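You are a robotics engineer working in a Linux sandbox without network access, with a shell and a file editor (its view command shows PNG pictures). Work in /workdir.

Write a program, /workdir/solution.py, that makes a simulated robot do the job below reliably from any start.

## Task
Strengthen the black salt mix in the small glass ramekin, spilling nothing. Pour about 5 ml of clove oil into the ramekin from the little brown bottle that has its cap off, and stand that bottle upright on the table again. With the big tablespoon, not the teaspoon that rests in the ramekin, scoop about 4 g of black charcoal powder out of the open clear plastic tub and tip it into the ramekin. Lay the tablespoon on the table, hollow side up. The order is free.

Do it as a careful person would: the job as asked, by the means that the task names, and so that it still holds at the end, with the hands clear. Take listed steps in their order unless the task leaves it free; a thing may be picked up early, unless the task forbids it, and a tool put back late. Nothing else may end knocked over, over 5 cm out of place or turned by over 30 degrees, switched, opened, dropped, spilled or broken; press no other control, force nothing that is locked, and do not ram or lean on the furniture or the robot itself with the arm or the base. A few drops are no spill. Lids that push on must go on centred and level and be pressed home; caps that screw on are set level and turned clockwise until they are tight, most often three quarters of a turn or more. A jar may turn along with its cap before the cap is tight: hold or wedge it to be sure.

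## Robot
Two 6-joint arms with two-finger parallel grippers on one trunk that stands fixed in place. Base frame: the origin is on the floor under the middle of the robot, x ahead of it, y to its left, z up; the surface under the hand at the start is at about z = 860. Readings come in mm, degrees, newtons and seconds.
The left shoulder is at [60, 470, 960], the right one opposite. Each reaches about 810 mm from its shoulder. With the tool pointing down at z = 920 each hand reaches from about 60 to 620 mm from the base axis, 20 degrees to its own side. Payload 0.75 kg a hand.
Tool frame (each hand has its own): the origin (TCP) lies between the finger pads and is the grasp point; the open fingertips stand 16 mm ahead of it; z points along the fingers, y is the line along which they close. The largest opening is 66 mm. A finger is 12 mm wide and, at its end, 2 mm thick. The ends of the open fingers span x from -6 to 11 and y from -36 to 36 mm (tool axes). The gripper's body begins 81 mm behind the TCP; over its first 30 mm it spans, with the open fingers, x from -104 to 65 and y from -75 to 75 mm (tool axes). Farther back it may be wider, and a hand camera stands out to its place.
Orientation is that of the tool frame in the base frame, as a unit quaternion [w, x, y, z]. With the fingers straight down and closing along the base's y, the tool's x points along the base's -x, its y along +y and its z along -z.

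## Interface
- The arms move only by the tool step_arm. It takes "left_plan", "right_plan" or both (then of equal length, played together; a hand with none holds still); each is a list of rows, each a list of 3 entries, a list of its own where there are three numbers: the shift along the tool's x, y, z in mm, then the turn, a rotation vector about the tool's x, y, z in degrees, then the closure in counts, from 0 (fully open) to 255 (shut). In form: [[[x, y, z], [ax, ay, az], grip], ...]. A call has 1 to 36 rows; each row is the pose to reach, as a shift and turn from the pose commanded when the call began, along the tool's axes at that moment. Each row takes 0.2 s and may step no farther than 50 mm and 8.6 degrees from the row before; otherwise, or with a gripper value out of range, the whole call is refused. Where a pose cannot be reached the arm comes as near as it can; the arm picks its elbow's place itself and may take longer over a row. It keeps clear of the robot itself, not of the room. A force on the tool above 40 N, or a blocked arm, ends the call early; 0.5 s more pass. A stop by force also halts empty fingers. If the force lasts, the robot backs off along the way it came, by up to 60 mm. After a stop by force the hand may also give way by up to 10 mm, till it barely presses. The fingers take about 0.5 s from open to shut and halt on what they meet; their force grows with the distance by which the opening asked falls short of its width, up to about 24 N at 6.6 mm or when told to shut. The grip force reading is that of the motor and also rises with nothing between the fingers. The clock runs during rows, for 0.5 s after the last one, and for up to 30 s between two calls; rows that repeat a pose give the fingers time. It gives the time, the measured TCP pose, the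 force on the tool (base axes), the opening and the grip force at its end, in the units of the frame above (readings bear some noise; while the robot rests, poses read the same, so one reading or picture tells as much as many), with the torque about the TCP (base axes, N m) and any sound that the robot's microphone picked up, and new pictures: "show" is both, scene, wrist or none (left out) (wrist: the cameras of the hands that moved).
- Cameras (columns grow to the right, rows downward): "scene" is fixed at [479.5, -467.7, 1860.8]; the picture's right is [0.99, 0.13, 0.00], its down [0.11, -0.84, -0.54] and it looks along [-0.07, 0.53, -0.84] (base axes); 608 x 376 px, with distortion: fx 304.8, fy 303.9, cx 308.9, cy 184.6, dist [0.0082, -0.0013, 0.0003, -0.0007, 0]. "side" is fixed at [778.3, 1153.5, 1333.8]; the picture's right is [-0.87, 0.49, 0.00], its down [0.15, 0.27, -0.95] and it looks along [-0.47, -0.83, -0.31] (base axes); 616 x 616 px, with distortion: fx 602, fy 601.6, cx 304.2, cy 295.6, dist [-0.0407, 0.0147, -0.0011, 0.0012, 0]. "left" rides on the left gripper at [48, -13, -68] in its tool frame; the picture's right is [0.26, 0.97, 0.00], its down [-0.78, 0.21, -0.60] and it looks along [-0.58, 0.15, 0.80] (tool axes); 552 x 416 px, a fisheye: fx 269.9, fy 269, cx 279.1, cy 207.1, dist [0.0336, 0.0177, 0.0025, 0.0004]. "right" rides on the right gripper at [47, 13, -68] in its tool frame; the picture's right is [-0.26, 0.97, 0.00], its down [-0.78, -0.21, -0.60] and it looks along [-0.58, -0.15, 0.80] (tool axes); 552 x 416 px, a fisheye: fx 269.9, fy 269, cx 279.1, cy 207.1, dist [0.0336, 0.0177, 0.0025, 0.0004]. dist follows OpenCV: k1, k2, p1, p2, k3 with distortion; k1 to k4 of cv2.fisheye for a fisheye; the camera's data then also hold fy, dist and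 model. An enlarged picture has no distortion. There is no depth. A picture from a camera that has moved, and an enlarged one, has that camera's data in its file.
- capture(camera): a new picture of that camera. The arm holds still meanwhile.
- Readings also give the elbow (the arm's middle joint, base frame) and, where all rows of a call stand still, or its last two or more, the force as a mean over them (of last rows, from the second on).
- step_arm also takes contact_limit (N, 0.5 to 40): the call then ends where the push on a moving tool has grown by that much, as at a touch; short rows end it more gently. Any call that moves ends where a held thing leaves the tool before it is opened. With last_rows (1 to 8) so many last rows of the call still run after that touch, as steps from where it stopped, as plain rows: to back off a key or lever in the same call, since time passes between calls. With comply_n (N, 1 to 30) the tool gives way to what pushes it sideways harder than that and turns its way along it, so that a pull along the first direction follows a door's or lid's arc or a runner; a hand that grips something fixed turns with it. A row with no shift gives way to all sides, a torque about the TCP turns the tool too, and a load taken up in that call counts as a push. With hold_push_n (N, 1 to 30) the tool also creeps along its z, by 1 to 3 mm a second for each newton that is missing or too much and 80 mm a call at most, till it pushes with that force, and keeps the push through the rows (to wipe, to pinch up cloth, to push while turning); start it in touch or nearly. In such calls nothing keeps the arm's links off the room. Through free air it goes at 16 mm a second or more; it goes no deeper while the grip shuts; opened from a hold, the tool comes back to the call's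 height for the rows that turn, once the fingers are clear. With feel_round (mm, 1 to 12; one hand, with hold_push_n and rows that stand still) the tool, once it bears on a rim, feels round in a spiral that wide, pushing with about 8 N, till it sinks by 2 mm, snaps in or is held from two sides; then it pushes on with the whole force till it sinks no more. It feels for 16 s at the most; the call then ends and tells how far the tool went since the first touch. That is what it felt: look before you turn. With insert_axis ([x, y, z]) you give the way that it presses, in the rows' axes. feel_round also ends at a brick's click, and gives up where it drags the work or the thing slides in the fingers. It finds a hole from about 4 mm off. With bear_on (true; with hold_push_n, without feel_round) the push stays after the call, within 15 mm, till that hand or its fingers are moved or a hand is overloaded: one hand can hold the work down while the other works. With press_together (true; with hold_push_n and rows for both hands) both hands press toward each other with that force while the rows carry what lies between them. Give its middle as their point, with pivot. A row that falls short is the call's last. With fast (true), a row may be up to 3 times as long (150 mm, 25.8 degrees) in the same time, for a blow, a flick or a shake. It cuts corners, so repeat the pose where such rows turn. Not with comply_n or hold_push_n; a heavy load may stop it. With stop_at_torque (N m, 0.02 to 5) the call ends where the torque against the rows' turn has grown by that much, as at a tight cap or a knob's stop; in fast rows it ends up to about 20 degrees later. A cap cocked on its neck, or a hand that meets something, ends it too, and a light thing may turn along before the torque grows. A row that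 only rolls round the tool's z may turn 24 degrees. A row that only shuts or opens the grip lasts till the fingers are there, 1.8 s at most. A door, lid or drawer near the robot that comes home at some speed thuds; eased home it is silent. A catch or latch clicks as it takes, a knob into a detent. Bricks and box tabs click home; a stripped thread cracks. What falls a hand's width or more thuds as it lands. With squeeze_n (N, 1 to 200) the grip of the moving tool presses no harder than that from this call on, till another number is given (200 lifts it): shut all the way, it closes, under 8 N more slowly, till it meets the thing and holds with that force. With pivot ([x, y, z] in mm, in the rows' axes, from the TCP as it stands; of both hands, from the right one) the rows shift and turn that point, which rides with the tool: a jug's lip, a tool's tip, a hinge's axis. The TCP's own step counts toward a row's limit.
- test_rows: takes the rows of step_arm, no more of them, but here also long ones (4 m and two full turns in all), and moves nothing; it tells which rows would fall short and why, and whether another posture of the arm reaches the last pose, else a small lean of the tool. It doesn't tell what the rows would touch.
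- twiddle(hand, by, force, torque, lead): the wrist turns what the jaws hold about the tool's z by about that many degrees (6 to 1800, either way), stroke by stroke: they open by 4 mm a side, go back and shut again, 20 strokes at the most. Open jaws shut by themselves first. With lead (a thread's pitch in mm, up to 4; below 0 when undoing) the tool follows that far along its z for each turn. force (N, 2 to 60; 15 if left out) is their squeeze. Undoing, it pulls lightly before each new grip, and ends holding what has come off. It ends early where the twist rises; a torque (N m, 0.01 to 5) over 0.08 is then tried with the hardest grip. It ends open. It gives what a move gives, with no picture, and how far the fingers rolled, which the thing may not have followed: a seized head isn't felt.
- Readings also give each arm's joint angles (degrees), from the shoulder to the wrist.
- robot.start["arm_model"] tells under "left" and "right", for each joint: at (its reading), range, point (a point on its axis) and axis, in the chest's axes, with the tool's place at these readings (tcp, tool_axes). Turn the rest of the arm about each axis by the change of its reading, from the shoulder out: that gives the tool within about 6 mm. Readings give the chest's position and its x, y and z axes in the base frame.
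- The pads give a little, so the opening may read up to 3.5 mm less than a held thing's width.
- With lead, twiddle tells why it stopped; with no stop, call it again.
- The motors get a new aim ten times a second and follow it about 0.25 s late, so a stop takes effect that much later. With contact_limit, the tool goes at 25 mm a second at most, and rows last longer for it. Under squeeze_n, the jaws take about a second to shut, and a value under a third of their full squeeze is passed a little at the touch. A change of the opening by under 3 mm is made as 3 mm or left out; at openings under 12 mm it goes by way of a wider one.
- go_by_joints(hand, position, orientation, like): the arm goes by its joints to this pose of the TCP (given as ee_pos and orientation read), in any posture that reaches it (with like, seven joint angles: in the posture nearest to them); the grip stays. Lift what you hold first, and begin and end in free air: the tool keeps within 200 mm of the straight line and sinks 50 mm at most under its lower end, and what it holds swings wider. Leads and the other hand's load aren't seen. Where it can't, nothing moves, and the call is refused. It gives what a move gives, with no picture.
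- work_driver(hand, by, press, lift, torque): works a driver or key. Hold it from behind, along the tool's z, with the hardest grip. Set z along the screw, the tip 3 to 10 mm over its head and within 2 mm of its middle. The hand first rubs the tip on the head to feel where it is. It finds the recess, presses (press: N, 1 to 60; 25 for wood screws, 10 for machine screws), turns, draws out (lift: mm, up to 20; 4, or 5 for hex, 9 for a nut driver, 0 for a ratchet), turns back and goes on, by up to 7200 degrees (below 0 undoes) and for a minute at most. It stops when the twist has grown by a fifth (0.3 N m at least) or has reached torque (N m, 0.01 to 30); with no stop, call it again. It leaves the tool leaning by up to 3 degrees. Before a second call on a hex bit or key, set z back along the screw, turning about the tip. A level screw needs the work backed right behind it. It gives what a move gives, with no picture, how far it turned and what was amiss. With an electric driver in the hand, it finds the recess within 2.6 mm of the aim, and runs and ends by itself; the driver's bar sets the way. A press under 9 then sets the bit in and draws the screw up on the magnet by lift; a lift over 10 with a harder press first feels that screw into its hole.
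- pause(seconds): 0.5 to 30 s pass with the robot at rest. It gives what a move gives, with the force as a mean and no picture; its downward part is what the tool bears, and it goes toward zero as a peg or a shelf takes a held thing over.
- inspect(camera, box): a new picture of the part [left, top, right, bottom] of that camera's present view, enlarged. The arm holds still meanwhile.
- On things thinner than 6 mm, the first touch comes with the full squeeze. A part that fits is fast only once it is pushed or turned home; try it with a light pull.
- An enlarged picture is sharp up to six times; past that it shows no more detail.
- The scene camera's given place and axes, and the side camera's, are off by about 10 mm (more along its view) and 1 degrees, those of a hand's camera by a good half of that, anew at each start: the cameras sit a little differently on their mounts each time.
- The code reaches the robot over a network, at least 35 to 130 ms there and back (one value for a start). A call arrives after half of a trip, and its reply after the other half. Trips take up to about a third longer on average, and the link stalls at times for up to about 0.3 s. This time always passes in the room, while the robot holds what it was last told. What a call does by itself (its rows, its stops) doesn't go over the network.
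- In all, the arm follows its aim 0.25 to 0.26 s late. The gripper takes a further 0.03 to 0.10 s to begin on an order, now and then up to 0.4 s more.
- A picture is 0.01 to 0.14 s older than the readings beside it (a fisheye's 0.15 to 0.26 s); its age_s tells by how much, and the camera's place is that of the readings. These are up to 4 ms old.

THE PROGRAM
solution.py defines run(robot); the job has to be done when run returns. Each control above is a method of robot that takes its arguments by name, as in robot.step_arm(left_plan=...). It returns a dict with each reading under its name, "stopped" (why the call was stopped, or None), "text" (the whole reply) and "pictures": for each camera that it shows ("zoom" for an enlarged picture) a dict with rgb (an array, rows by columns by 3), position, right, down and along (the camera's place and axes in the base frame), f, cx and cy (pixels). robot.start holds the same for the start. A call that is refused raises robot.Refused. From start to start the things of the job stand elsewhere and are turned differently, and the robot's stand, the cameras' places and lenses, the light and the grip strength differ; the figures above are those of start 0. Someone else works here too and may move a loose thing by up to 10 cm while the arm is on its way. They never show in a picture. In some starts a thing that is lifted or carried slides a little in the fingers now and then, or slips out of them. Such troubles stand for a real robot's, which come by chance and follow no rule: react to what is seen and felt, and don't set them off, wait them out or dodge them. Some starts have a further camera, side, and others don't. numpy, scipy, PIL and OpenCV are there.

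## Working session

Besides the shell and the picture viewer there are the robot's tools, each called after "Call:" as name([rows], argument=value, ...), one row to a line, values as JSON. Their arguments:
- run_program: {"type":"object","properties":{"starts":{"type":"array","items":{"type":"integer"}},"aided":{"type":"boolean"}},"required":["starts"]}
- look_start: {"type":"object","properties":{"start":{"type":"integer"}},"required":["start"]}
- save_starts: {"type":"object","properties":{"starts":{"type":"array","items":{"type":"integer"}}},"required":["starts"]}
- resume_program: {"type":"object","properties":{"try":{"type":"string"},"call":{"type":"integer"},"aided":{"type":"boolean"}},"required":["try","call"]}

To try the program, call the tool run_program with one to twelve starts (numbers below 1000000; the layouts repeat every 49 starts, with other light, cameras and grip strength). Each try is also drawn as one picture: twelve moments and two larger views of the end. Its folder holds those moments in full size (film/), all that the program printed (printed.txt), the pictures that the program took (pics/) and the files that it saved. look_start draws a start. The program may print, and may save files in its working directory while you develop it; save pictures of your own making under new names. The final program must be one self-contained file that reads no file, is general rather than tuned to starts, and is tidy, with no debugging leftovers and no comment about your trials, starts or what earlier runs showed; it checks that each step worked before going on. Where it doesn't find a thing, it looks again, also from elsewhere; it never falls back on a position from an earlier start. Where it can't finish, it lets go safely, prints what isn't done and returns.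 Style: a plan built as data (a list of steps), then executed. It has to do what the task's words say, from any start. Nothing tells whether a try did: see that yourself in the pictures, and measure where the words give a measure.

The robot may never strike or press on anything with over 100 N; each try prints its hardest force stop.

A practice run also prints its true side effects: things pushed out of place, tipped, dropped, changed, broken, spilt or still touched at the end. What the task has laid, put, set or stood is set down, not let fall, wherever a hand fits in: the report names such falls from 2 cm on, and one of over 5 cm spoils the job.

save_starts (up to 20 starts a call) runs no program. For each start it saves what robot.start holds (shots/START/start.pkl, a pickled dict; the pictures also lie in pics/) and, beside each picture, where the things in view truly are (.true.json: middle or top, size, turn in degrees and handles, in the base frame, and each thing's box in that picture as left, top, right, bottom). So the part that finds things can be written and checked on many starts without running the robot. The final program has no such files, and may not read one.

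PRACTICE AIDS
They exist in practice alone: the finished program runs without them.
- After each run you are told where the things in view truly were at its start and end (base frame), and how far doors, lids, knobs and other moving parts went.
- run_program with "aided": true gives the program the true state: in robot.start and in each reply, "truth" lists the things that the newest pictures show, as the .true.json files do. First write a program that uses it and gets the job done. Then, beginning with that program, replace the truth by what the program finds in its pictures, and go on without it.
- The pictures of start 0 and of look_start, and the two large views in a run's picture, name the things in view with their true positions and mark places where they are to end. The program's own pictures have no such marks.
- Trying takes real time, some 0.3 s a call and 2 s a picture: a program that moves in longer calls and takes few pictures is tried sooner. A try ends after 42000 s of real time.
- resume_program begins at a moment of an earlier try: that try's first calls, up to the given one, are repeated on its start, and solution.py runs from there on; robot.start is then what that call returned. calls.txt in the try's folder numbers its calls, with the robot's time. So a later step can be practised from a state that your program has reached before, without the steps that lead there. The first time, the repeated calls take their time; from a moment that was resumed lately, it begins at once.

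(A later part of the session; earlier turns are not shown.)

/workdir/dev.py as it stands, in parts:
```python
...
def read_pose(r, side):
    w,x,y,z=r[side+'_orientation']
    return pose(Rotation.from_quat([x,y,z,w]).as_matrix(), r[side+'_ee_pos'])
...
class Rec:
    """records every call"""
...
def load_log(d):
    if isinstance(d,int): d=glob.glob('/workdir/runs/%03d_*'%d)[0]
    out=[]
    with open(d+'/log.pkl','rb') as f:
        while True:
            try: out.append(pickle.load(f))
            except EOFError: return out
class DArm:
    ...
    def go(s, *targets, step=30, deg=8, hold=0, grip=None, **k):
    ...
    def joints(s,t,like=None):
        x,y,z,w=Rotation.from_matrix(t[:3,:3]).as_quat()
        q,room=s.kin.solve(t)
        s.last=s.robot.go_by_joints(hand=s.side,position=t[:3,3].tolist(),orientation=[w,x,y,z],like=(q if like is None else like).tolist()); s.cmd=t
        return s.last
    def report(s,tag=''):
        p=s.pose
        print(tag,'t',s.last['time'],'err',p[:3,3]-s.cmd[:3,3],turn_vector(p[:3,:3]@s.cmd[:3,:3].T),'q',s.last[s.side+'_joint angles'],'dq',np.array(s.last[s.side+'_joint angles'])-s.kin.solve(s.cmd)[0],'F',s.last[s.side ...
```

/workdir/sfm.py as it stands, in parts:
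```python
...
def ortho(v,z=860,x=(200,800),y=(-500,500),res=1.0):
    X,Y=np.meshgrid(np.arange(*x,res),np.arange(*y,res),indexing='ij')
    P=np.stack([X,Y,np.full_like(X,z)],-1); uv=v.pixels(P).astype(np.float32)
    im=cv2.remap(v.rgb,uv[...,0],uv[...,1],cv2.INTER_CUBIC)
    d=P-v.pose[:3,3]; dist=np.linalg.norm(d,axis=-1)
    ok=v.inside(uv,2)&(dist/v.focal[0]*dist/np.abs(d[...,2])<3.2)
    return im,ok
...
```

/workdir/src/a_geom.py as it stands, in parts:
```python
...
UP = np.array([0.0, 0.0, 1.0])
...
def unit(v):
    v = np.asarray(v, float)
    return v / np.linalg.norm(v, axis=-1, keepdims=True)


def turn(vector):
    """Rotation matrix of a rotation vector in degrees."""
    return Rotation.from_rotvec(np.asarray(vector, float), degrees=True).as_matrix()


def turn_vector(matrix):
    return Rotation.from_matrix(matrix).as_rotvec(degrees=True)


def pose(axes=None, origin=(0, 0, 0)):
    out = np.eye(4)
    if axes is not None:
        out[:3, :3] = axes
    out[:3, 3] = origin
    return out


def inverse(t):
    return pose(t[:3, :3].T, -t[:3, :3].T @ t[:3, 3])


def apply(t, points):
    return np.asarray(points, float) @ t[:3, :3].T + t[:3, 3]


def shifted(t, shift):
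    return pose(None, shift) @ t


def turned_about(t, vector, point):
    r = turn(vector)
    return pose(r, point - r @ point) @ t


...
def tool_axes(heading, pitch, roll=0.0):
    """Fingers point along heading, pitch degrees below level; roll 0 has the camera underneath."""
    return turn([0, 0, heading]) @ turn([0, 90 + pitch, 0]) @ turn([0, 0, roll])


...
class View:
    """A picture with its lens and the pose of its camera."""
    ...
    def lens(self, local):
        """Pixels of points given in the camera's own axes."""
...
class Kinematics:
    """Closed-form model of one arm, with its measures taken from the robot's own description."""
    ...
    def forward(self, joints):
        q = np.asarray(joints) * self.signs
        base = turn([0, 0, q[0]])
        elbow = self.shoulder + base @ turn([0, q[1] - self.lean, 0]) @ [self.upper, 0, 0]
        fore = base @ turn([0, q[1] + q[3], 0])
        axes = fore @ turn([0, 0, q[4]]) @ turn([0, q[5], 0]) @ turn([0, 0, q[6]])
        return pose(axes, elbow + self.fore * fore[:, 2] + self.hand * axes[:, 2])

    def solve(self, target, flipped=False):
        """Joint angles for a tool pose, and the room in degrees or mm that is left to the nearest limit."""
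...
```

View /workdir/v/a.jpg

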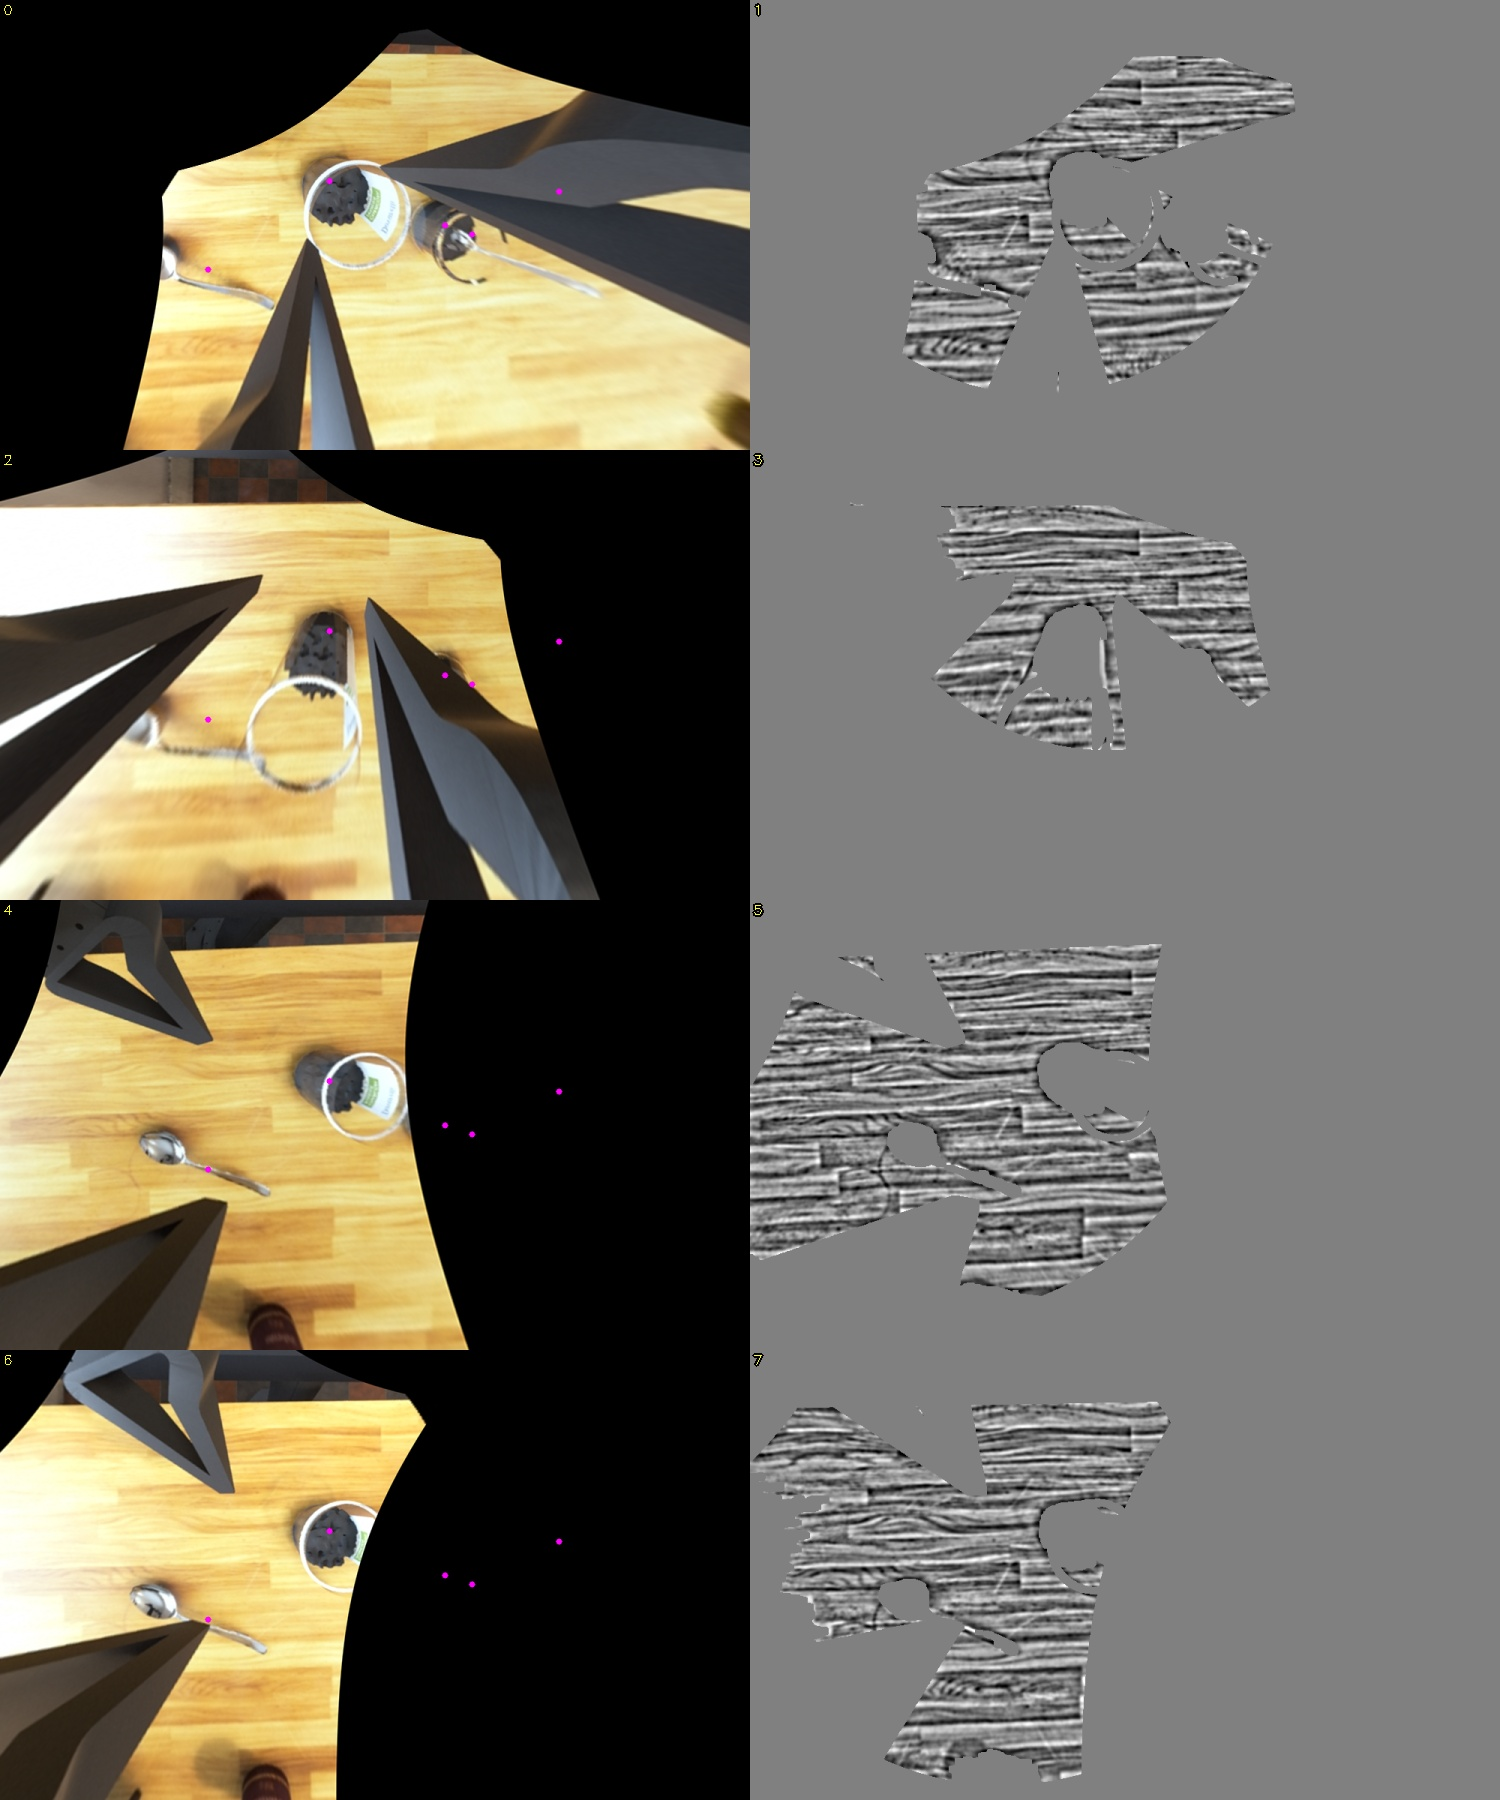

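```bash
cd /workdir && cat > sfm2.py <<'E'
from sfm import *
import time
RES=1.5
def prep(v):
    im,ok=ortho(v,res=RES); f=im.astype(np.float32); wood=(f[...,0]>150)&(f[...,0]-f[...,2]>25)&ok
    w=cv2.erode(wood.astype(np.uint8),np.ones((5,5))).astype(np.float32); g=f[...,1]+f[...,2]
    b=lambda a,s:cv2.GaussianBlur(a,(0,0),s)
    h=(b(g*w,0.7)/(b(w,0.7)+1e-3)-b(g*w,4)/(b(w,4)+1e-3))*w
    return h/np.sqrt(b(h*h,8)/(b(w,8)+1e-3)+4),w
def match(A,B,search,P=16,step=16):
    (h,w),(H,W)=A,B; out=[]
    fw=cv2.blur(w,(2*P,2*P)); fW=cv2.blur(W,(2*P,2*P))
    Hp=np.pad(H,search)
    for i in range(P,h.shape[0]-P,step):
        for j in range(P,h.shape[1]-P,step):
            if fw[i,j]<0.85 or fW[i,j]<0.7: continue
            c=cv2.matchTemplate(Hp[i-P:i+P+2*search,j-P:j+P+2*search],h[i-P:i+P,j-P:j+P],cv2.TM_CCORR_NORMED)
            _,m,_,(x,y)=cv2.minMaxLoc(c)
            if m<0.55 or min(x,y)==0 or max(x,y)==2*search: continue
            g=np.array([c[y+1,x]-c[y-1,x],c[y,x+1]-c[y,x-1]])/2
            xy=(c[y+1,x+1]+c[y-1,x-1]-c[y+1,x-1]-c[y-1,x+1])/4
            Hs=np.array([[c[y+1,x]+c[y-1,x]-2*m,xy],[xy,c[y,x+1]+c[y,x-1]-2*m]])
            s=np.clip(-np.linalg.solve(Hs-1e-5*np.eye(2),g),-1,1)
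            out.append([i-.5,j-.5,i-.5+y-search+s[0],j-.5+x-search+s[1]])
    if len(out)<10: return None
    o=np.array(out); Hm,inl=cv2.findHomography(o[:,:2],o[:,2:],cv2.RANSAC,2.0 if search>8 else 1.0)
    if inl is None or inl.sum()<10 or inl.mean()<0.3: return None
    o=o[inl[:,0]>0]
    f=lambda a:np.c_[200+RES*a[:,0],-500+RES*a[:,1],np.full(len(a),860.)]
    return f(o[:,:2]),f(o[:,2:])
def ba(V,P0,M):
    n=len(V); base=[v.pose.copy() for v in V]
    def poses(x): return [pose(turn(x[6*i:6*i+3])@base[i][:3,:3],base[i][:3,3]+x[6*i+3:6*i+6]) for i in range(n)]
    def hit(T,r): r=r@T[:3,:3].T; return (T[:3,3]+r*(860-T[2,3])/r[:,2:])[:,:2]
    def res(x):
        T=poses(x); sc=np.mean([t[2,3]-860 for t in T])/np.mean([t[2,3]-860 for t in P0])
        o=[((hit(T[i],a)-hit(T[j],b))/[0.3,0.8]/sc).ravel() for i,j,a,b in M]
        o+=[np.r_[turn_vector(T[i][:3,:3]@P0[i][:3,:3].T)/5,(T[i][:3,3]-P0[i][:3,3])/15] for i in range(n)]
        return np.concatenate(o)
    x=np.zeros(6*n)
    for it in range(4):
        r=res(x); w=1/np.sqrt(1+(r/(3 if it else 100))**2); w[-6*n:]=1
        J=np.stack([(res(x+1e-3*e)-r).astype(np.float32)*1e3*w for e in np.eye(6*n)],1).astype(float)
        x-=np.linalg.solve(J.T@J,J.T@(r*w))
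    for v,t in zip(V,poses(x)): v.pose=t
    print('rms',np.median(np.abs(res(x))),len(r),len(M))
d=sys.argv[1]
L=load_log(d); V=[];info=[]
for n,k,r in L[1:]:
    for c,p in r.get('pictures',{}).items():
        if c!='side': V.append(View(p)); info.append((c,{k:v for k,v in r.items() if k!='pictures'}))
P0=[v.pose.copy() for v in V]
rng=np.random.default_rng(0)
for search in (36,10,4):
    t=time.time();A=[prep(v) for v in V]; M=[]
    ov=np.array([[ (a[1][::4,::4]*b[1][::4,::4]).sum() for a in A] for b in A]); np.fill_diagonal(ov,0)
    pairs={tuple(sorted((i,j))) for i in range(len(V)) for j in np.argsort(-ov[i])[:7]}
    for i,j in pairs:
        m=match(A[i],A[j],search)
        if m:
            k=rng.permutation(len(m[0]))[:50]
            M.append((i,j,unit(apply(inverse(V[i].pose),m[0][k])),unit(apply(inverse(V[j].pose),m[1][k]))))
    ba(V,P0,M); print(time.time()-t)
cnt=[sum(i in m[:2] for m in M) for i in range(len(V))]
pickle.dump(([v.pose for v in V],P0,info,cnt),open(d+'/ba.pkl','wb'))
for i,(v,p,(c,r)) in enumerate(zip(V,P0,info)):
    if c=='scene': print(c,cnt[i],v.pose[:3,3]-p[:3,3],turn_vector(v.pose[:3,:3]@p[:3,:3].T)); continue
    T=read_pose(r,c); Tt=v.pose@inverse(p)@T; E=inverse(T)@Tt
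    if len(sys.argv)>2 and i%2==0: print(c,cnt[i],'tool',E[:3,3].round(1),turn_vector(E[:3,:3]).round(1),'world',(Tt[:3,3]-T[:3,3]).round(1),turn_vector(Tt[:3,:3]@T[:3,:3].T).round(1),np.round(r[c+'_joint angles'])[[0,1,3,4,5,6]])
E
python3 sfm2.py runs/004_start14 v & python3 sfm2.py runs/004_start9 | tail -3; wait
```

```text
rms 0.17542594394712685 23752 235
16.224050045013428
scene 30 [-3.12  2.94 -4.12] [-0.49  0.81 -0.84]
rms 0.44195774364576745 22524 235
14.414684057235718
rms 0.2126370432229423 24870 246
20.548102617263794
rms 0.20455638318601077 24770 245
16.593974351882935
right 7 tool [ 6.2  4.7 -7.5] [-1.6 -1.9 -0.4] world [-7.8 -1.8  7.2] [ 2.5 -0.2  0.4] [46. 34. 58.  3. 84. -0.]
right 8 tool [10.3  6.5 -8.2] [-2.1 -0.7 -1.1] world [-10.4   3.4   9.7] [ 2.3 -0.   0.7] [ 52.  42.  32.   6. 112.  36.]
right 8 tool [11.3  6.1 -6.9] [-2.  -1.4 -0.6] world [-12.5   1.5   7.4] [ 2.4 -0.5  0.5] [38. -1. 95.  0. 89. 16.]
right 7 tool [ 5.8  3.4 -6.4] [-1.  -2.5 -0.8] world [-4.1 -2.3  8. ] [2.7 0.4 0.3] [ 36.  14.  87. -10.  96. -36.]
right 7 tool [ 4.2 -0.7 -7.2] [ 0.1 -2.6 -0.7] world [ 1.8 -2.9  7.7] [2.6 0.6 0.6] [ 39.  29.  62.  -6.  94. -65.]
right 15 tool [13.5  4.2 -7.1] [-2.2 -0.3 -1.1] world [-9.6  5.9 11.1] [ 2.3 -0.7  0.3] [ 34.  27.  58.  14. 109.  47.]
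right 12 tool [13.6  0.7 -8.2] [-1.7 -0.1  0.4] world [-6.7  5.7 13.2] [ 0.6 -1.1 -1.3] [ 21. -15. 120.  40.  42.  78.]
right 15 tool [13.6  5.8 -7.3] [-2.  -0.3 -0.1] world [-9.2  5.2 12.7] [ 1.7 -1.  -0.7] [42. 20. 72. 28. 69. 62.]
right 13 tool [13.7  3.1 -7. ] [-2.4 -0.3 -0.7] world [-5.   1.3 14.8] [ 1.5 -1.6 -1.3] [13. 19. 79. 52. 89. 50.]
right 10 tool [17.   1.9 -7.4] [-1.3  0.9 -0.2] world [-7.1 10.1 13.9] [ 1.4 -0.7 -0.1] [42. 18. 74. 22. 66. 98.]
right 10 tool [14.5  0.7 -7.9] [-1.6  0.7 -0. ] world [-3.   6.4 14.9] [ 1.  -1.2 -0.8] [20. 18. 82. 38. 66. 87.]
left 7 tool [-22.4   2.3  10.8] [-2.6 -4.9  4.9] world [ 16.5  15.4 -10.6] [ 5.  -2.3 -5. ] [45. 29. 64. -1. 89. 81.]
left 13 tool [-10.4   7.7  10.6] [-5.1  0.8  3.8] world [ 12.1   1.8 -11.4] [ 4.4 -1.7 -4.3] [ 43.  28.  57.  -2. 103.   8.]
left 9 tool [-17.6   8.3  11. ] [-4.9 -2.7  3.7] world [ 14.4  10.3 -13.6] [ 4.  -2.1 -5. ] [ 45.  27.  64.   5. 102.  47.]
left 13 tool [-10.    6.1  12.3] [-4.9  0.2  3.5] world [ 11.5  -0.4 -12.5] [ 4.1 -2.5 -3.6] [ 51.  39.  36.   0. 107.  16.]
left 13 tool [-3.9  5.7 10.1] [-3.3  3.9  4.1] world [  6.1   0.6 -10.6] [ 4.5 -0.7 -4.6] [ 33.  20.  70.  -6.  99. -34.]
left 8 tool [-7.3 10.1 11.5] [-4.5  1.7  6.3] world [ 13.4   1.3 -10.3] [ 4.8 -2.3 -5.9] [ 44.  -5. 110.  -3.  71.  -3.]
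left 9 tool [-10.3  -9.2  12.5] [3.1 0.6 8.2] world [ -4.4   3.1 -17.9] [ 6.5 -1.9 -5.5] [  35.   14.   91.   -5.   44. -132.]
left 10 tool [-15.4  -9.7  11.2] [ 2.7 -1.8  8.1] world [ -3.2   7.9 -19.6] [ 6.7 -1.8 -5.2] [  27.    0.  101.    8.   42. -175.]
left 7 tool [-12.1  12.1   9.9] [-4.8 -0.4  6.4] world [ 13.1 -14.8   1. ] [ 5.3 -3.6 -4.9] [ 67.  -9. 140. -81.  63.   9.]
left 7 tool [-8.9 -2.2 11.7] [0.1 1.5 8.6] world [  3.5  -8.6 -11.6] [ 7.2 -2.7 -4.1] [ 39.  -3. 109. -38.  29. -66.]
left 8 tool [-3.6  4.4  7.8] [-1.5  3.3  6.8] world [ 7.  -4.9 -4.5] [ 6.5 -2.9 -3. ] [ 56.  14.  90. -64.  59. -60.]
scene 44 [6.65 4.96 7.26] [ 0.24 -0.11  0.79]
```

```bash
cd /workdir && cat > fit.py <<'E'
from dev import *
def chain(k,q,lens=(0,0,0)):
    base=turn([0,0,q[0]]); el=k.shoulder+base@turn([0,q[1]-k.lean,0])@[k.upper+lens[0],0,0]
    fore=base@turn([0,q[1]+q[2],0]); f2=fore@turn([0,0,q[3]]); ax=f2@turn([0,q[4],0])@turn([0,0,q[5]]); wr=el+(k.fore+lens[1])*fore[:,2]
    T=pose(ax,wr+(k.hand+lens[2])*ax[:,2])
    P=[k.shoulder,k.shoulder,el,wr,wr,wr]; A=[UP,base[:,1],base[:,1],fore[:,2],f2[:,1],ax[:,2]]
    ms=[(0.8,k.shoulder*.3+el*.7,1),(0.75,(el+wr)/2,2),(0.9,wr+100*ax[:,2]-10*ax[:,0],5)]
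    tq=np.array([sum(np.cross(c-P[j],[0,0,-9.81*m])@A[j] for m,c,l in ms if l>=j) for j in range(6)])/1000
    return T,tq,np.array([np.r_[np.cross(a,T[:3,3]-p)/1000,a] for a,p in zip(A,P)])
terms={'off':(6,4),'mr':(3,1),'mt':(3,4),'br':(2,1),'bt':(3,4),'flex':(4,1),'gain':(6,2),'len':(3,4),'lash':(4,1),'fr':(6,0.5),'sc':(12,1)}
for d in sys.argv[1:]:
  T,P0,info,cnt=pickle.load(open(d+'/ba.pkl','rb')); st=load_log(d)[0][2]
  K={s:Kinematics(st,s) for s in('left','right')}
  D=[]
  for t,p,(c,r) in zip(T,P0,info):
    if c=='scene': continue
    q=np.delete(np.array(r[c+'_joint angles'])*K[c].signs,2); F,tq,J=chain(K[c],q)
    D.append((c,q,tq,inverse(F)@p,t,J@np.r_[r[c+'_mean force'],r[c+'_wrist_torque']]))
  for use in (['off','mr','mt'],['off','mr','mt','br','bt'],['off','mr','mt','flex'],['off','mr','mt','flex','lash'],['off','mr','mt','flex','fr'],['off','mr','mt','flex','gain'],['off','mr','mt','flex','len'],['off','mr','mt','flex','br','bt'],['off','mr','mt','flex','sc'],list(terms)):
    sg=np.concatenate([[terms[u][1]]*terms[u][0] for u in use]); n=len(sg)
    def split(x):
        o={u:np.zeros(terms[u][0]) for u in terms}; i=0
        for u in use: o[u]=x[i:i+terms[u][0]]; i+=terms[u][0]
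        return o
    def res(x,raw=False):
        g=x[2*n:]; pr={'left':split(x[:n]),'right':split(x[n:2*n])}; o=[]
        for c,q,tq,mount,t,fr in D:
            p=pr[c]; qq=q+p['off']+p['gain']/100*(q-[0,20,70,0,80,0])+p['fr']*np.tanh(fr/[.3,1,.5,.05,.05,.02])+p['sc'][:6]*np.sin(np.radians(q))+p['sc'][6:]*np.cos(np.radians(q)); qq[1:5]+=p['flex']*tq[1:5]+p['lash']*np.tanh(tq[1:5]/0.05)
            F=chain(K[c],qq,p['len'])[0]; F=shifted(turned_about(F,np.r_[p['br'],0],K[c].shoulder),p['bt'])@mount@pose(turn(p['mr']),p['mt'])
            t=shifted(turned_about(t,[0,0,g[2]],np.array([450,0,860.])),[g[0],g[1],0]); t[:3,3]+=(t[:3,3]-[450,0,860])*g[3]/100
            o.append(np.r_[F[:3,3]-t[:3,3],4*turn_vector(F[:3,:3]@t[:3,:3].T)])
        if raw: return np.array(o)
        return np.r_[np.ravel(o)*2,x[:2*n]/np.r_[sg,sg]]
    s=least_squares(res,np.zeros(2*n+4),max_nfev=5); o=res(s.x,True)
    print(d[-8:],use[3:],(o.std(0)/[1,1,1,4,4,4]))
    if use==['off','mr','mt','flex'] or len(use)>8:
        print('   g',s.x[2*n:]); 
        for xx in (s.x[:n],s.x[n:2*n]): print('   ',' '.join(f'{u}{v}' for u,v in split(xx).items() if u in use and u!='sc'))
E
python3 fit.py runs/004_start14 > /tmp/a & python3 fit.py runs/004_start9; wait; cat /tmp/a
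```

```text
Traceback (most recent call last):
  File "/workdir/fit.py", line 18, in <module>
    D.append((c,q,tq,inverse(F)@p,t,J@np.r_[r[c+'_mean force'],r[c+'_wrist_torque']]))
                                            ~^^^^^^^^^^^^^^^^^
KeyError: 'right_mean force'
Traceback (most recent call last):
  File "/workdir/fit.py", line 18, in <module>
    D.append((c,q,tq,inverse(F)@p,t,J@np.r_[r[c+'_mean force'],r[c+'_wrist_torque']]))
                                            ~^^^^^^^^^^^^^^^^^
KeyError: 'right_mean force'
```

```bash
cd /workdir && sed -i "s/r\[c+'_mean force'\]/r[c+'_wrist_force']/" fit.py; export OMP_NUM_THREADS=1; python3 fit.py runs/004_start14 > /tmp/a & python3 fit.py runs/004_start9; wait; cat /tmp/a
```

```text
4_start9 [] [0.55 0.56 0.4  0.11 0.09 0.14]
4_start9 ['br', 'bt'] [0.45 0.5  0.28 0.09 0.08 0.13]
4_start9 ['flex'] [0.58 0.56 0.35 0.1  0.09 0.14]
   g [0.13 3.79 0.41 0.12]
    off[-0.5   0.49 -0.15  2.72  1.19  1.24] mr[-0.06 -0.19  1.42] mt[-0.3   2.73  2.04] flex[-0.03 -0.02 -0.13 -0.26]
    off[ 0.09 -0.18  0.26  1.01 -0.86  1.11] mr[ 0.3   1.85 -2.64] mt[ 5.99 -6.17 -5.78] flex[ 0.   -0.05 -0.13 -0.13]
4_start9 ['flex', 'lash'] [0.58 0.55 0.35 0.1  0.09 0.14]
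4_start9 ['flex', 'fr'] [0.58 0.55 0.35 0.09 0.09 0.14]
4_start9 ['flex', 'gain'] [0.51 0.51 0.35 0.1  0.09 0.13]
4_start9 ['flex', 'len'] [0.56 0.55 0.34 0.1  0.09 0.14]
4_start9 ['flex', 'br', 'bt'] [0.44 0.49 0.27 0.09 0.08 0.13]
4_start9 ['flex', 'sc'] [0.49 0.5  0.35 0.09 0.1  0.13]
4_start9 ['br', 'bt', 'flex', 'gain', 'len', 'lash', 'fr', 'sc'] [0.42 0.45 0.28 0.07 0.08 0.1 ]
   g [-0.33  1.84  0.28  0.11]
    off[-0.31  0.14 -0.33  2.04  1.03  1.5 ] mr[-0.14 -0.19  1.38] mt[-0.16  2.59  1.92] br[ 0.32 -0.01] bt[ 0.91 -1.15 -0.38] flex[-0.07  0.17 -0.42 -0.19] gain[-0.06  0.11 -0.14  0.49 -0.05 -0.47] len[ 0.16  0.77 -0.  ] lash[ 0.1  -0.24  0.09 -0.  ] fr[-0.01 -0.02  0.02  0.   -0.03 -0.04]
    off[ 0.02 -0.08  0.01  0.98 -0.8   0.89] mr[ 0.37  1.78 -2.54] mt[ 6.16 -6.62 -5.61] br[ 0.15 -0.34] bt[-0.59 -0.65  0.19] flex[-0.01  0.03 -0.18  0.07] gain[ 0.07 -0.    0.05  0.02 -0.04  0.16] len[-0.36 -0.54 -0.56] lash[-0.06  0.01  0.02  0.01] fr[-0.02  0.   -0.01  0.01 -0.    0.02]
_start14 [] [1.95 1.76 0.84 0.13 0.18 0.25]
_start14 ['br', 'bt'] [1.76 1.59 0.84 0.1  0.16 0.17]
_start14 ['flex'] [1.89 1.73 0.72 0.15 0.15 0.26]
   g [-0.44  1.    0.54 -0.22]
    off[-0.83  1.21 -0.57  4.88  0.49  0.98] mr[-0.15 -1.36  1.79] mt[-1.63  3.64  6.37] flex[-0.03  0.23 -0.27 -0.28]
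    off[ 0.18 -0.74 -0.05  1.62 -0.47 -1.44] mr[-0.71 -0.09  0.68] mt[-2.44 -4.52 -5.04] flex[ 0.03 -0.03  0.01 -0.35]
_start14 ['flex', 'lash'] [1.86 1.72 0.72 0.15 0.16 0.26]
_start14 ['flex', 'fr'] [1.79 1.62 0.72 0.16 0.16 0.28]
_start14 ['flex', 'gain'] [1.46 1.62 0.68 0.17 0.14 0.21]
_start14 ['flex', 'len'] [1.74 1.71 0.59 0.13 0.11 0.21]
_start14 ['flex', 'br', 'bt'] [1.63 1.53 0.74 0.13 0.14 0.21]
_start14 ['flex', 'sc'] [1.2  1.44 0.65 0.13 0.14 0.17]
_start14 ['br', 'bt', 'flex', 'gain', 'len', 'lash', 'fr', 'sc'] [1.03 1.34 0.56 0.12 0.11 0.12]
   g [-0.41  0.48  0.68 -0.47]
    off[-0.28  0.36 -0.31  3.19  0.49  0.85] mr[-0.16 -1.42  1.85] mt[-1.98  4.85  5.5 ] br[0.56 0.07] bt[ 0.43 -0.59 -0.93] flex[-0.07  0.23 -0.8   0.07] gain[-0.44 -0.16 -0.54  0.79 -0.32  0.05] len[-0.66  0.52  1.51] lash[ 0.34 -0.29  0.19 -0.2 ] fr[ 0.02 -0.03  0.03  0.15  0.01  0.04]
    off[ 0.22 -0.3  -0.08  0.76 -0.33 -1.72] mr[-0.69 -0.16  0.72] mt[-2.88 -5.4  -4.23] br[0.17 0.01] bt[-0.02  0.11  0.77] flex[ 0.05  0.01  0.09 -0.2 ] gain[ 0.32  0.09  0.2   0.15  0.17 -0.09] len[ 0.73  0.11 -0.17] lash[-0.28 -0.08  0.08  0.06] fr[-0.02  0.03 -0.02 -0.02 -0.   -0.01]
```

```bash
cd /workdir
cat > solution.py <<'E'
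import sys; sys.path.insert(0,'/workdir')
from dev import *
def run(robot):
    robot=Rec(robot); sys.stdout=open('out.txt','w')
    rng=np.random.default_rng(1); D=[]
    for side,sg in (('right',-1),('left',1)):
        a=DArm(robot,side); k=a.kin
        a.joints(pose(tool_axes(0,90),[380,sg*400,1120]))
    for side,sg in (('right',-1),('left',1)):
        a=DArm(robot,side); k=a.kin
        a.joints(pose(tool_axes(0,90),[380,sg*400,1120]))
        q=k.solve(a.cmd)[0]; n=0
        while n<70:
            if n%2==0: qn=np.array([rng.uniform(25,70),rng.uniform(-15,65),0,rng.uniform(22,120),rng.uniform(-90,90),rng.uniform(15,120),rng.uniform(-150,150)])*k.signs
            else: qn=q+rng.choice([-1,1],7)*np.array([2,4,0,3,3,3,3])
            T=k.forward(qn); N=int(np.abs(qn-q).max()/(4 if n%2==0 else 0.7))+1
            P=[k.forward(q+(qn-q)*(i+1)/N) for i in range(N)]
            if n%2==0 and (min(min(p[2,3],p[2,3]-100*p[2,2]-60) for p in P)<1010 or T[2,3]>1150 or max(p[0,3] for p in P)>640):
                if k.forward(q)[2,3]>1100 or T[2,3]<1090 or T[2,3]>1150 or min(p[2,3] for p in P)<k.forward(q)[2,3]-2 or T[0,3]>620: continue
            r=a.go(*P,step=45,deg=8.5); n+=1
            if r['stopped']: a.report(); a.joints(pose(tool_axes(0,90),[380,sg*400,1120])); q=k.solve(a.cmd)[0]; continue
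            r2=robot.pause(seconds=1.5) if n%5==0 else r
            D.append((side,qn,np.sign(qn-q),r[side+'_joint angles'],r2[side+'_joint angles'],r[side+'_wrist_force'],r[side+'_wrist_torque'],n%2)); q=qn
        a.joints(pose(tool_axes(0,90),[380,sg*400,1120]))
    pickle.dump(D,open('fr.pkl','wb')); sys.stdout.flush()
E
```

```text
(no output)
```

Call:
run_program(starts=[14,9], aided=true)

```text
start 14: the program ran to its end; ended at 706 s after 240 calls; force stops 0; side effects: none; picture: runs/005_start14/film.png
truly, at the start (base frame, mm): clove oil bottle middle [455.0, 245.0, 890.0], turned -93.0 degrees; glass ramekin middle [500.0, 93.0, 879.0], turned -90.0 degrees; oak table top [712.0, -236.0, 860.0], turned -89.0 degrees; tablespoon middle [559.0, -223.0, 869.0], turned -118.0 degrees; charcoal tub middle [441.0, -61.0, 902.0], turned 178.0 degrees; teaspoon middle [512.0, 129.0, 897.0], turned -106.0 degrees
truly, at the end (base frame, mm): clove oil bottle middle [455.0, 245.0, 890.0], turned -93.0 degrees; glass ramekin middle [500.0, 93.0, 879.0], turned -90.0 degrees; oak table top [712.0, -236.0, 860.0], turned -89.0 degrees; tablespoon middle [559.0, -223.0, 869.0], turned -118.0 degrees; charcoal tub middle [441.0, -61.0, 902.0], turned 178.0 degrees; teaspoon middle [512.0, 129.0, 897.0], turned -106.0 degrees; cauldron handle middle [755.0, -338.0, 993.0], turned to -0.0 degrees (shut 0.0, open 207.0); cauldron lid middle [796.0, -375.0, 1040.0], turned -78.0 degrees; iron cauldron middle [796.0, -375.0, 943.0], turned -132.0 degrees
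truly, parts that move: cauldron handle turns from 0 (shut) to 207 (open) degrees: -0 at the start, -0 to -0 on the way, -0 at the end

start 9: the program ran to its end; ended at 716 s after 240 calls; force stops 0; side effects: none; picture: runs/005_start9/film.png
truly, at the start (base frame, mm): clove oil bottle middle [439.0, 319.0, 890.0], turned 1.0 degrees; glass ramekin middle [358.0, 50.0, 879.0], turned -90.0 degrees; oak table top [712.0, -236.0, 860.0], turned -89.0 degrees; tablespoon middle [474.0, -206.0, 869.0], turned -85.0 degrees; charcoal tub middle [354.0, -141.0, 902.0], turned -40.0 degrees; teaspoon middle [370.0, 86.0, 897.0], turned -106.0 degrees
truly, at the end (base frame, mm): clove oil bottle middle [439.0, 319.0, 890.0], turned 1.0 degrees; glass ramekin middle [358.0, 50.0, 879.0], turned -90.0 degrees; oak table top [712.0, -236.0, 860.0], turned -89.0 degrees; tablespoon middle [474.0, -206.0, 869.0], turned -85.0 degrees; charcoal tub middle [354.0, -141.0, 902.0], turned -40.0 degrees; cauldron handle middle [755.0, -338.0, 993.0], turned to -0.0 degrees (shut 0.0, open 207.0); teaspoon middle [370.0, 86.0, 897.0], turned -106.0 degrees; cauldron lid middle [796.0, -375.0, 1040.0], turned -78.0 degrees; iron cauldron middle [796.0, -375.0, 943.0], turned -132.0 degrees
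truly, parts that move: cauldron handle turns from 0 (shut) to 207 (open) degrees: -0 at the start, -0 to -0 on the way, -0 at the end; grinder head turns from 0 (shut) to 360 (open) degrees: 0 at the start, 0 to 0 on the way, 0 at the end
```

```bash
cd /workdir && cat runs/005_start14/out.txt | cut -c1-200 | head -5; cat > fr.py <<'E'
from dev import *
exec(open('fit.py').read().split('terms=')[0])
for d in ('runs/005_start14','runs/005_start9'):
  D=pickle.load(open(d+'/fr.pkl','rb')); st=load_log(d)[0][2]
  for side in('right','left'):
    k=Kinematics(st,side); E=[x for x in D if x[0]==side]
    f=lambda i:np.array([np.delete(np.array(x[i])*k.signs,2) for x in E])
    qc,s,q,q2=f(1),f(2),f(3),f(4); tq=np.array([chain(k,x)[1] for x in q]); small=np.array([x[7] for x in E])>0
    print(d,side,'creep',np.abs(q2-q).max(0),'Fmax',max(np.linalg.norm(x[5]) for x in E))
    for j in range(6):
        o=''
        for m in (small,~small):
            A=np.c_[np.ones(len(q)),tq[:,j],s[:,j],s[:,j]*np.abs(tq[:,j])][m]; y=(q-qc)[m,j]
            c=np.linalg.solve(A.T@A+0.05*np.eye(4),A.T@y); o+=f' {c} {np.std(A@c-y):.2f}'
        print(j,'tq %.1f %.1f'%(tq[:,j].min(),tq[:,j].max()),o)
E
python3 fr.py
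```

```text
runs/005_start14 right creep [0.1 0.2 0.3 0.1 0.1 0.3] Fmax 34.44430286709255
0 tq 0.0 0.0  [ 0.04  0.   -0.16  0.  ] 0.09 [ 0.03  0.   -0.16  0.  ] 0.09
1 tq 3.0 10.1  [ 0.27  0.15 -0.23 -0.11] 0.35 [ 0.48  0.11 -0.42 -0.09] 0.12
2 tq 3.1 4.6  [-0.07  0.08 -0.28 -0.02] 0.23 [-0.05  0.11  0.2  -0.14] 0.20
3 tq -0.7 0.8  [-0.01  0.65 -0.17 -0.1 ] 0.21 [-0.05  0.39 -0.2  -0.07] 0.17
4 tq -0.6 0.8  [ 0.09  0.18 -0.29  0.02] 0.15 [ 0.06  0.21 -0.28 -0.03] 0.21
5 tq -0.1 0.1  [-0.11  0.25 -0.37 -0.6 ] 0.23 [-0.02  0.2  -0.22  0.5 ] 0.20
runs/005_start14 left creep [0.3 0.1 0.2 0.3 0.5 0.2] Fmax 36.82852155598973
0 tq 0.0 0.0  [-0.    0.   -0.14  0.  ] 0.08 [ 0.    0.   -0.17  0.  ] 0.07
1 tq 3.2 10.5  [ 0.18  0.16 -0.53 -0.07] 0.13 [-0.06  0.19 -0.49 -0.09] 0.11
2 tq 2.5 4.5  [-0.13  0.12 -0.76  0.06] 0.21 [ 0.38 -0.01 -0.05 -0.11] 0.19
3 tq -0.8 0.8  [ 0.02  0.69 -0.29  0.22] 0.22 [-0.01  0.4  -0.23  0.01] 0.20
4 tq -0.6 0.8  [ 0.    0.35 -0.2  -0.29] 0.16 [ 0.    0.28 -0.23 -0.03] 0.15
5 tq -0.1 0.1  [ 0.07  0.75 -0.33 -0.48] 0.23 [ 0.13 -0.51 -0.22  0.01] 0.28
runs/005_start9 right creep [0.2 0.3 0.4 0.2 0.5 0.3] Fmax 35.0538157694708
0 tq 0.0 0.0  [ 0.01  0.   -0.19  0.  ] 0.06 [-0.01  0.   -0.19  0.  ] 0.10
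1 tq 3.0 10.1  [ 0.35  0.15 -0.04 -0.14] 0.36 [ 0.37  0.13 -0.33 -0.11] 0.15
2 tq 3.1 4.6  [-0.16  0.11 -0.22 -0.06] 0.26 [-0.71  0.26 -0.56  0.06] 0.24
3 tq -0.7 0.8  [ 0.    0.59 -0.32  0.1 ] 0.23 [ 0.05  0.45 -0.2   0.  ] 0.13
4 tq -0.6 0.8  [ 0.06  0.48 -0.37  0.19] 0.17 [ 0.06  0.28 -0.32  0.19] 0.21
5 tq -0.1 0.1  [-0.14 -0.52 -0.2  -1.36] 0.29 [-0.09  0.37 -0.19  0.36] 0.21
runs/005_start9 left creep [0.1 0.1 0.3 0.2 0.2 0.3] Fmax 35.1062672467467
0 tq 0.0 0.0  [ 0.02  0.   -0.17  0.  ] 0.10 [ 0.    0.   -0.18  0.  ] 0.10
1 tq 3.3 10.4  [ 0.04  0.19 -0.54 -0.08] 0.14 [-0.03  0.2  -0.5  -0.1 ] 0.17
2 tq 2.5 4.5  [ 0.27  0.   -0.73  0.07] 0.22 [ 0.16  0.03 -0.9   0.13] 0.35
3 tq -0.8 0.8  [-0.04  0.49 -0.21 -0.08] 0.29 [-0.03  0.41 -0.1  -0.22] 0.22
4 tq -0.6 0.8  [-0.    0.47 -0.12 -0.09] 0.20 [ 0.02  0.46 -0.22 -0.03] 0.20
5 tq -0.1 0.1  [ 0.11  0.45 -0.38  0.55] 0.31 [ 0.05  1.9  -0.24  0.08] 0.22
```

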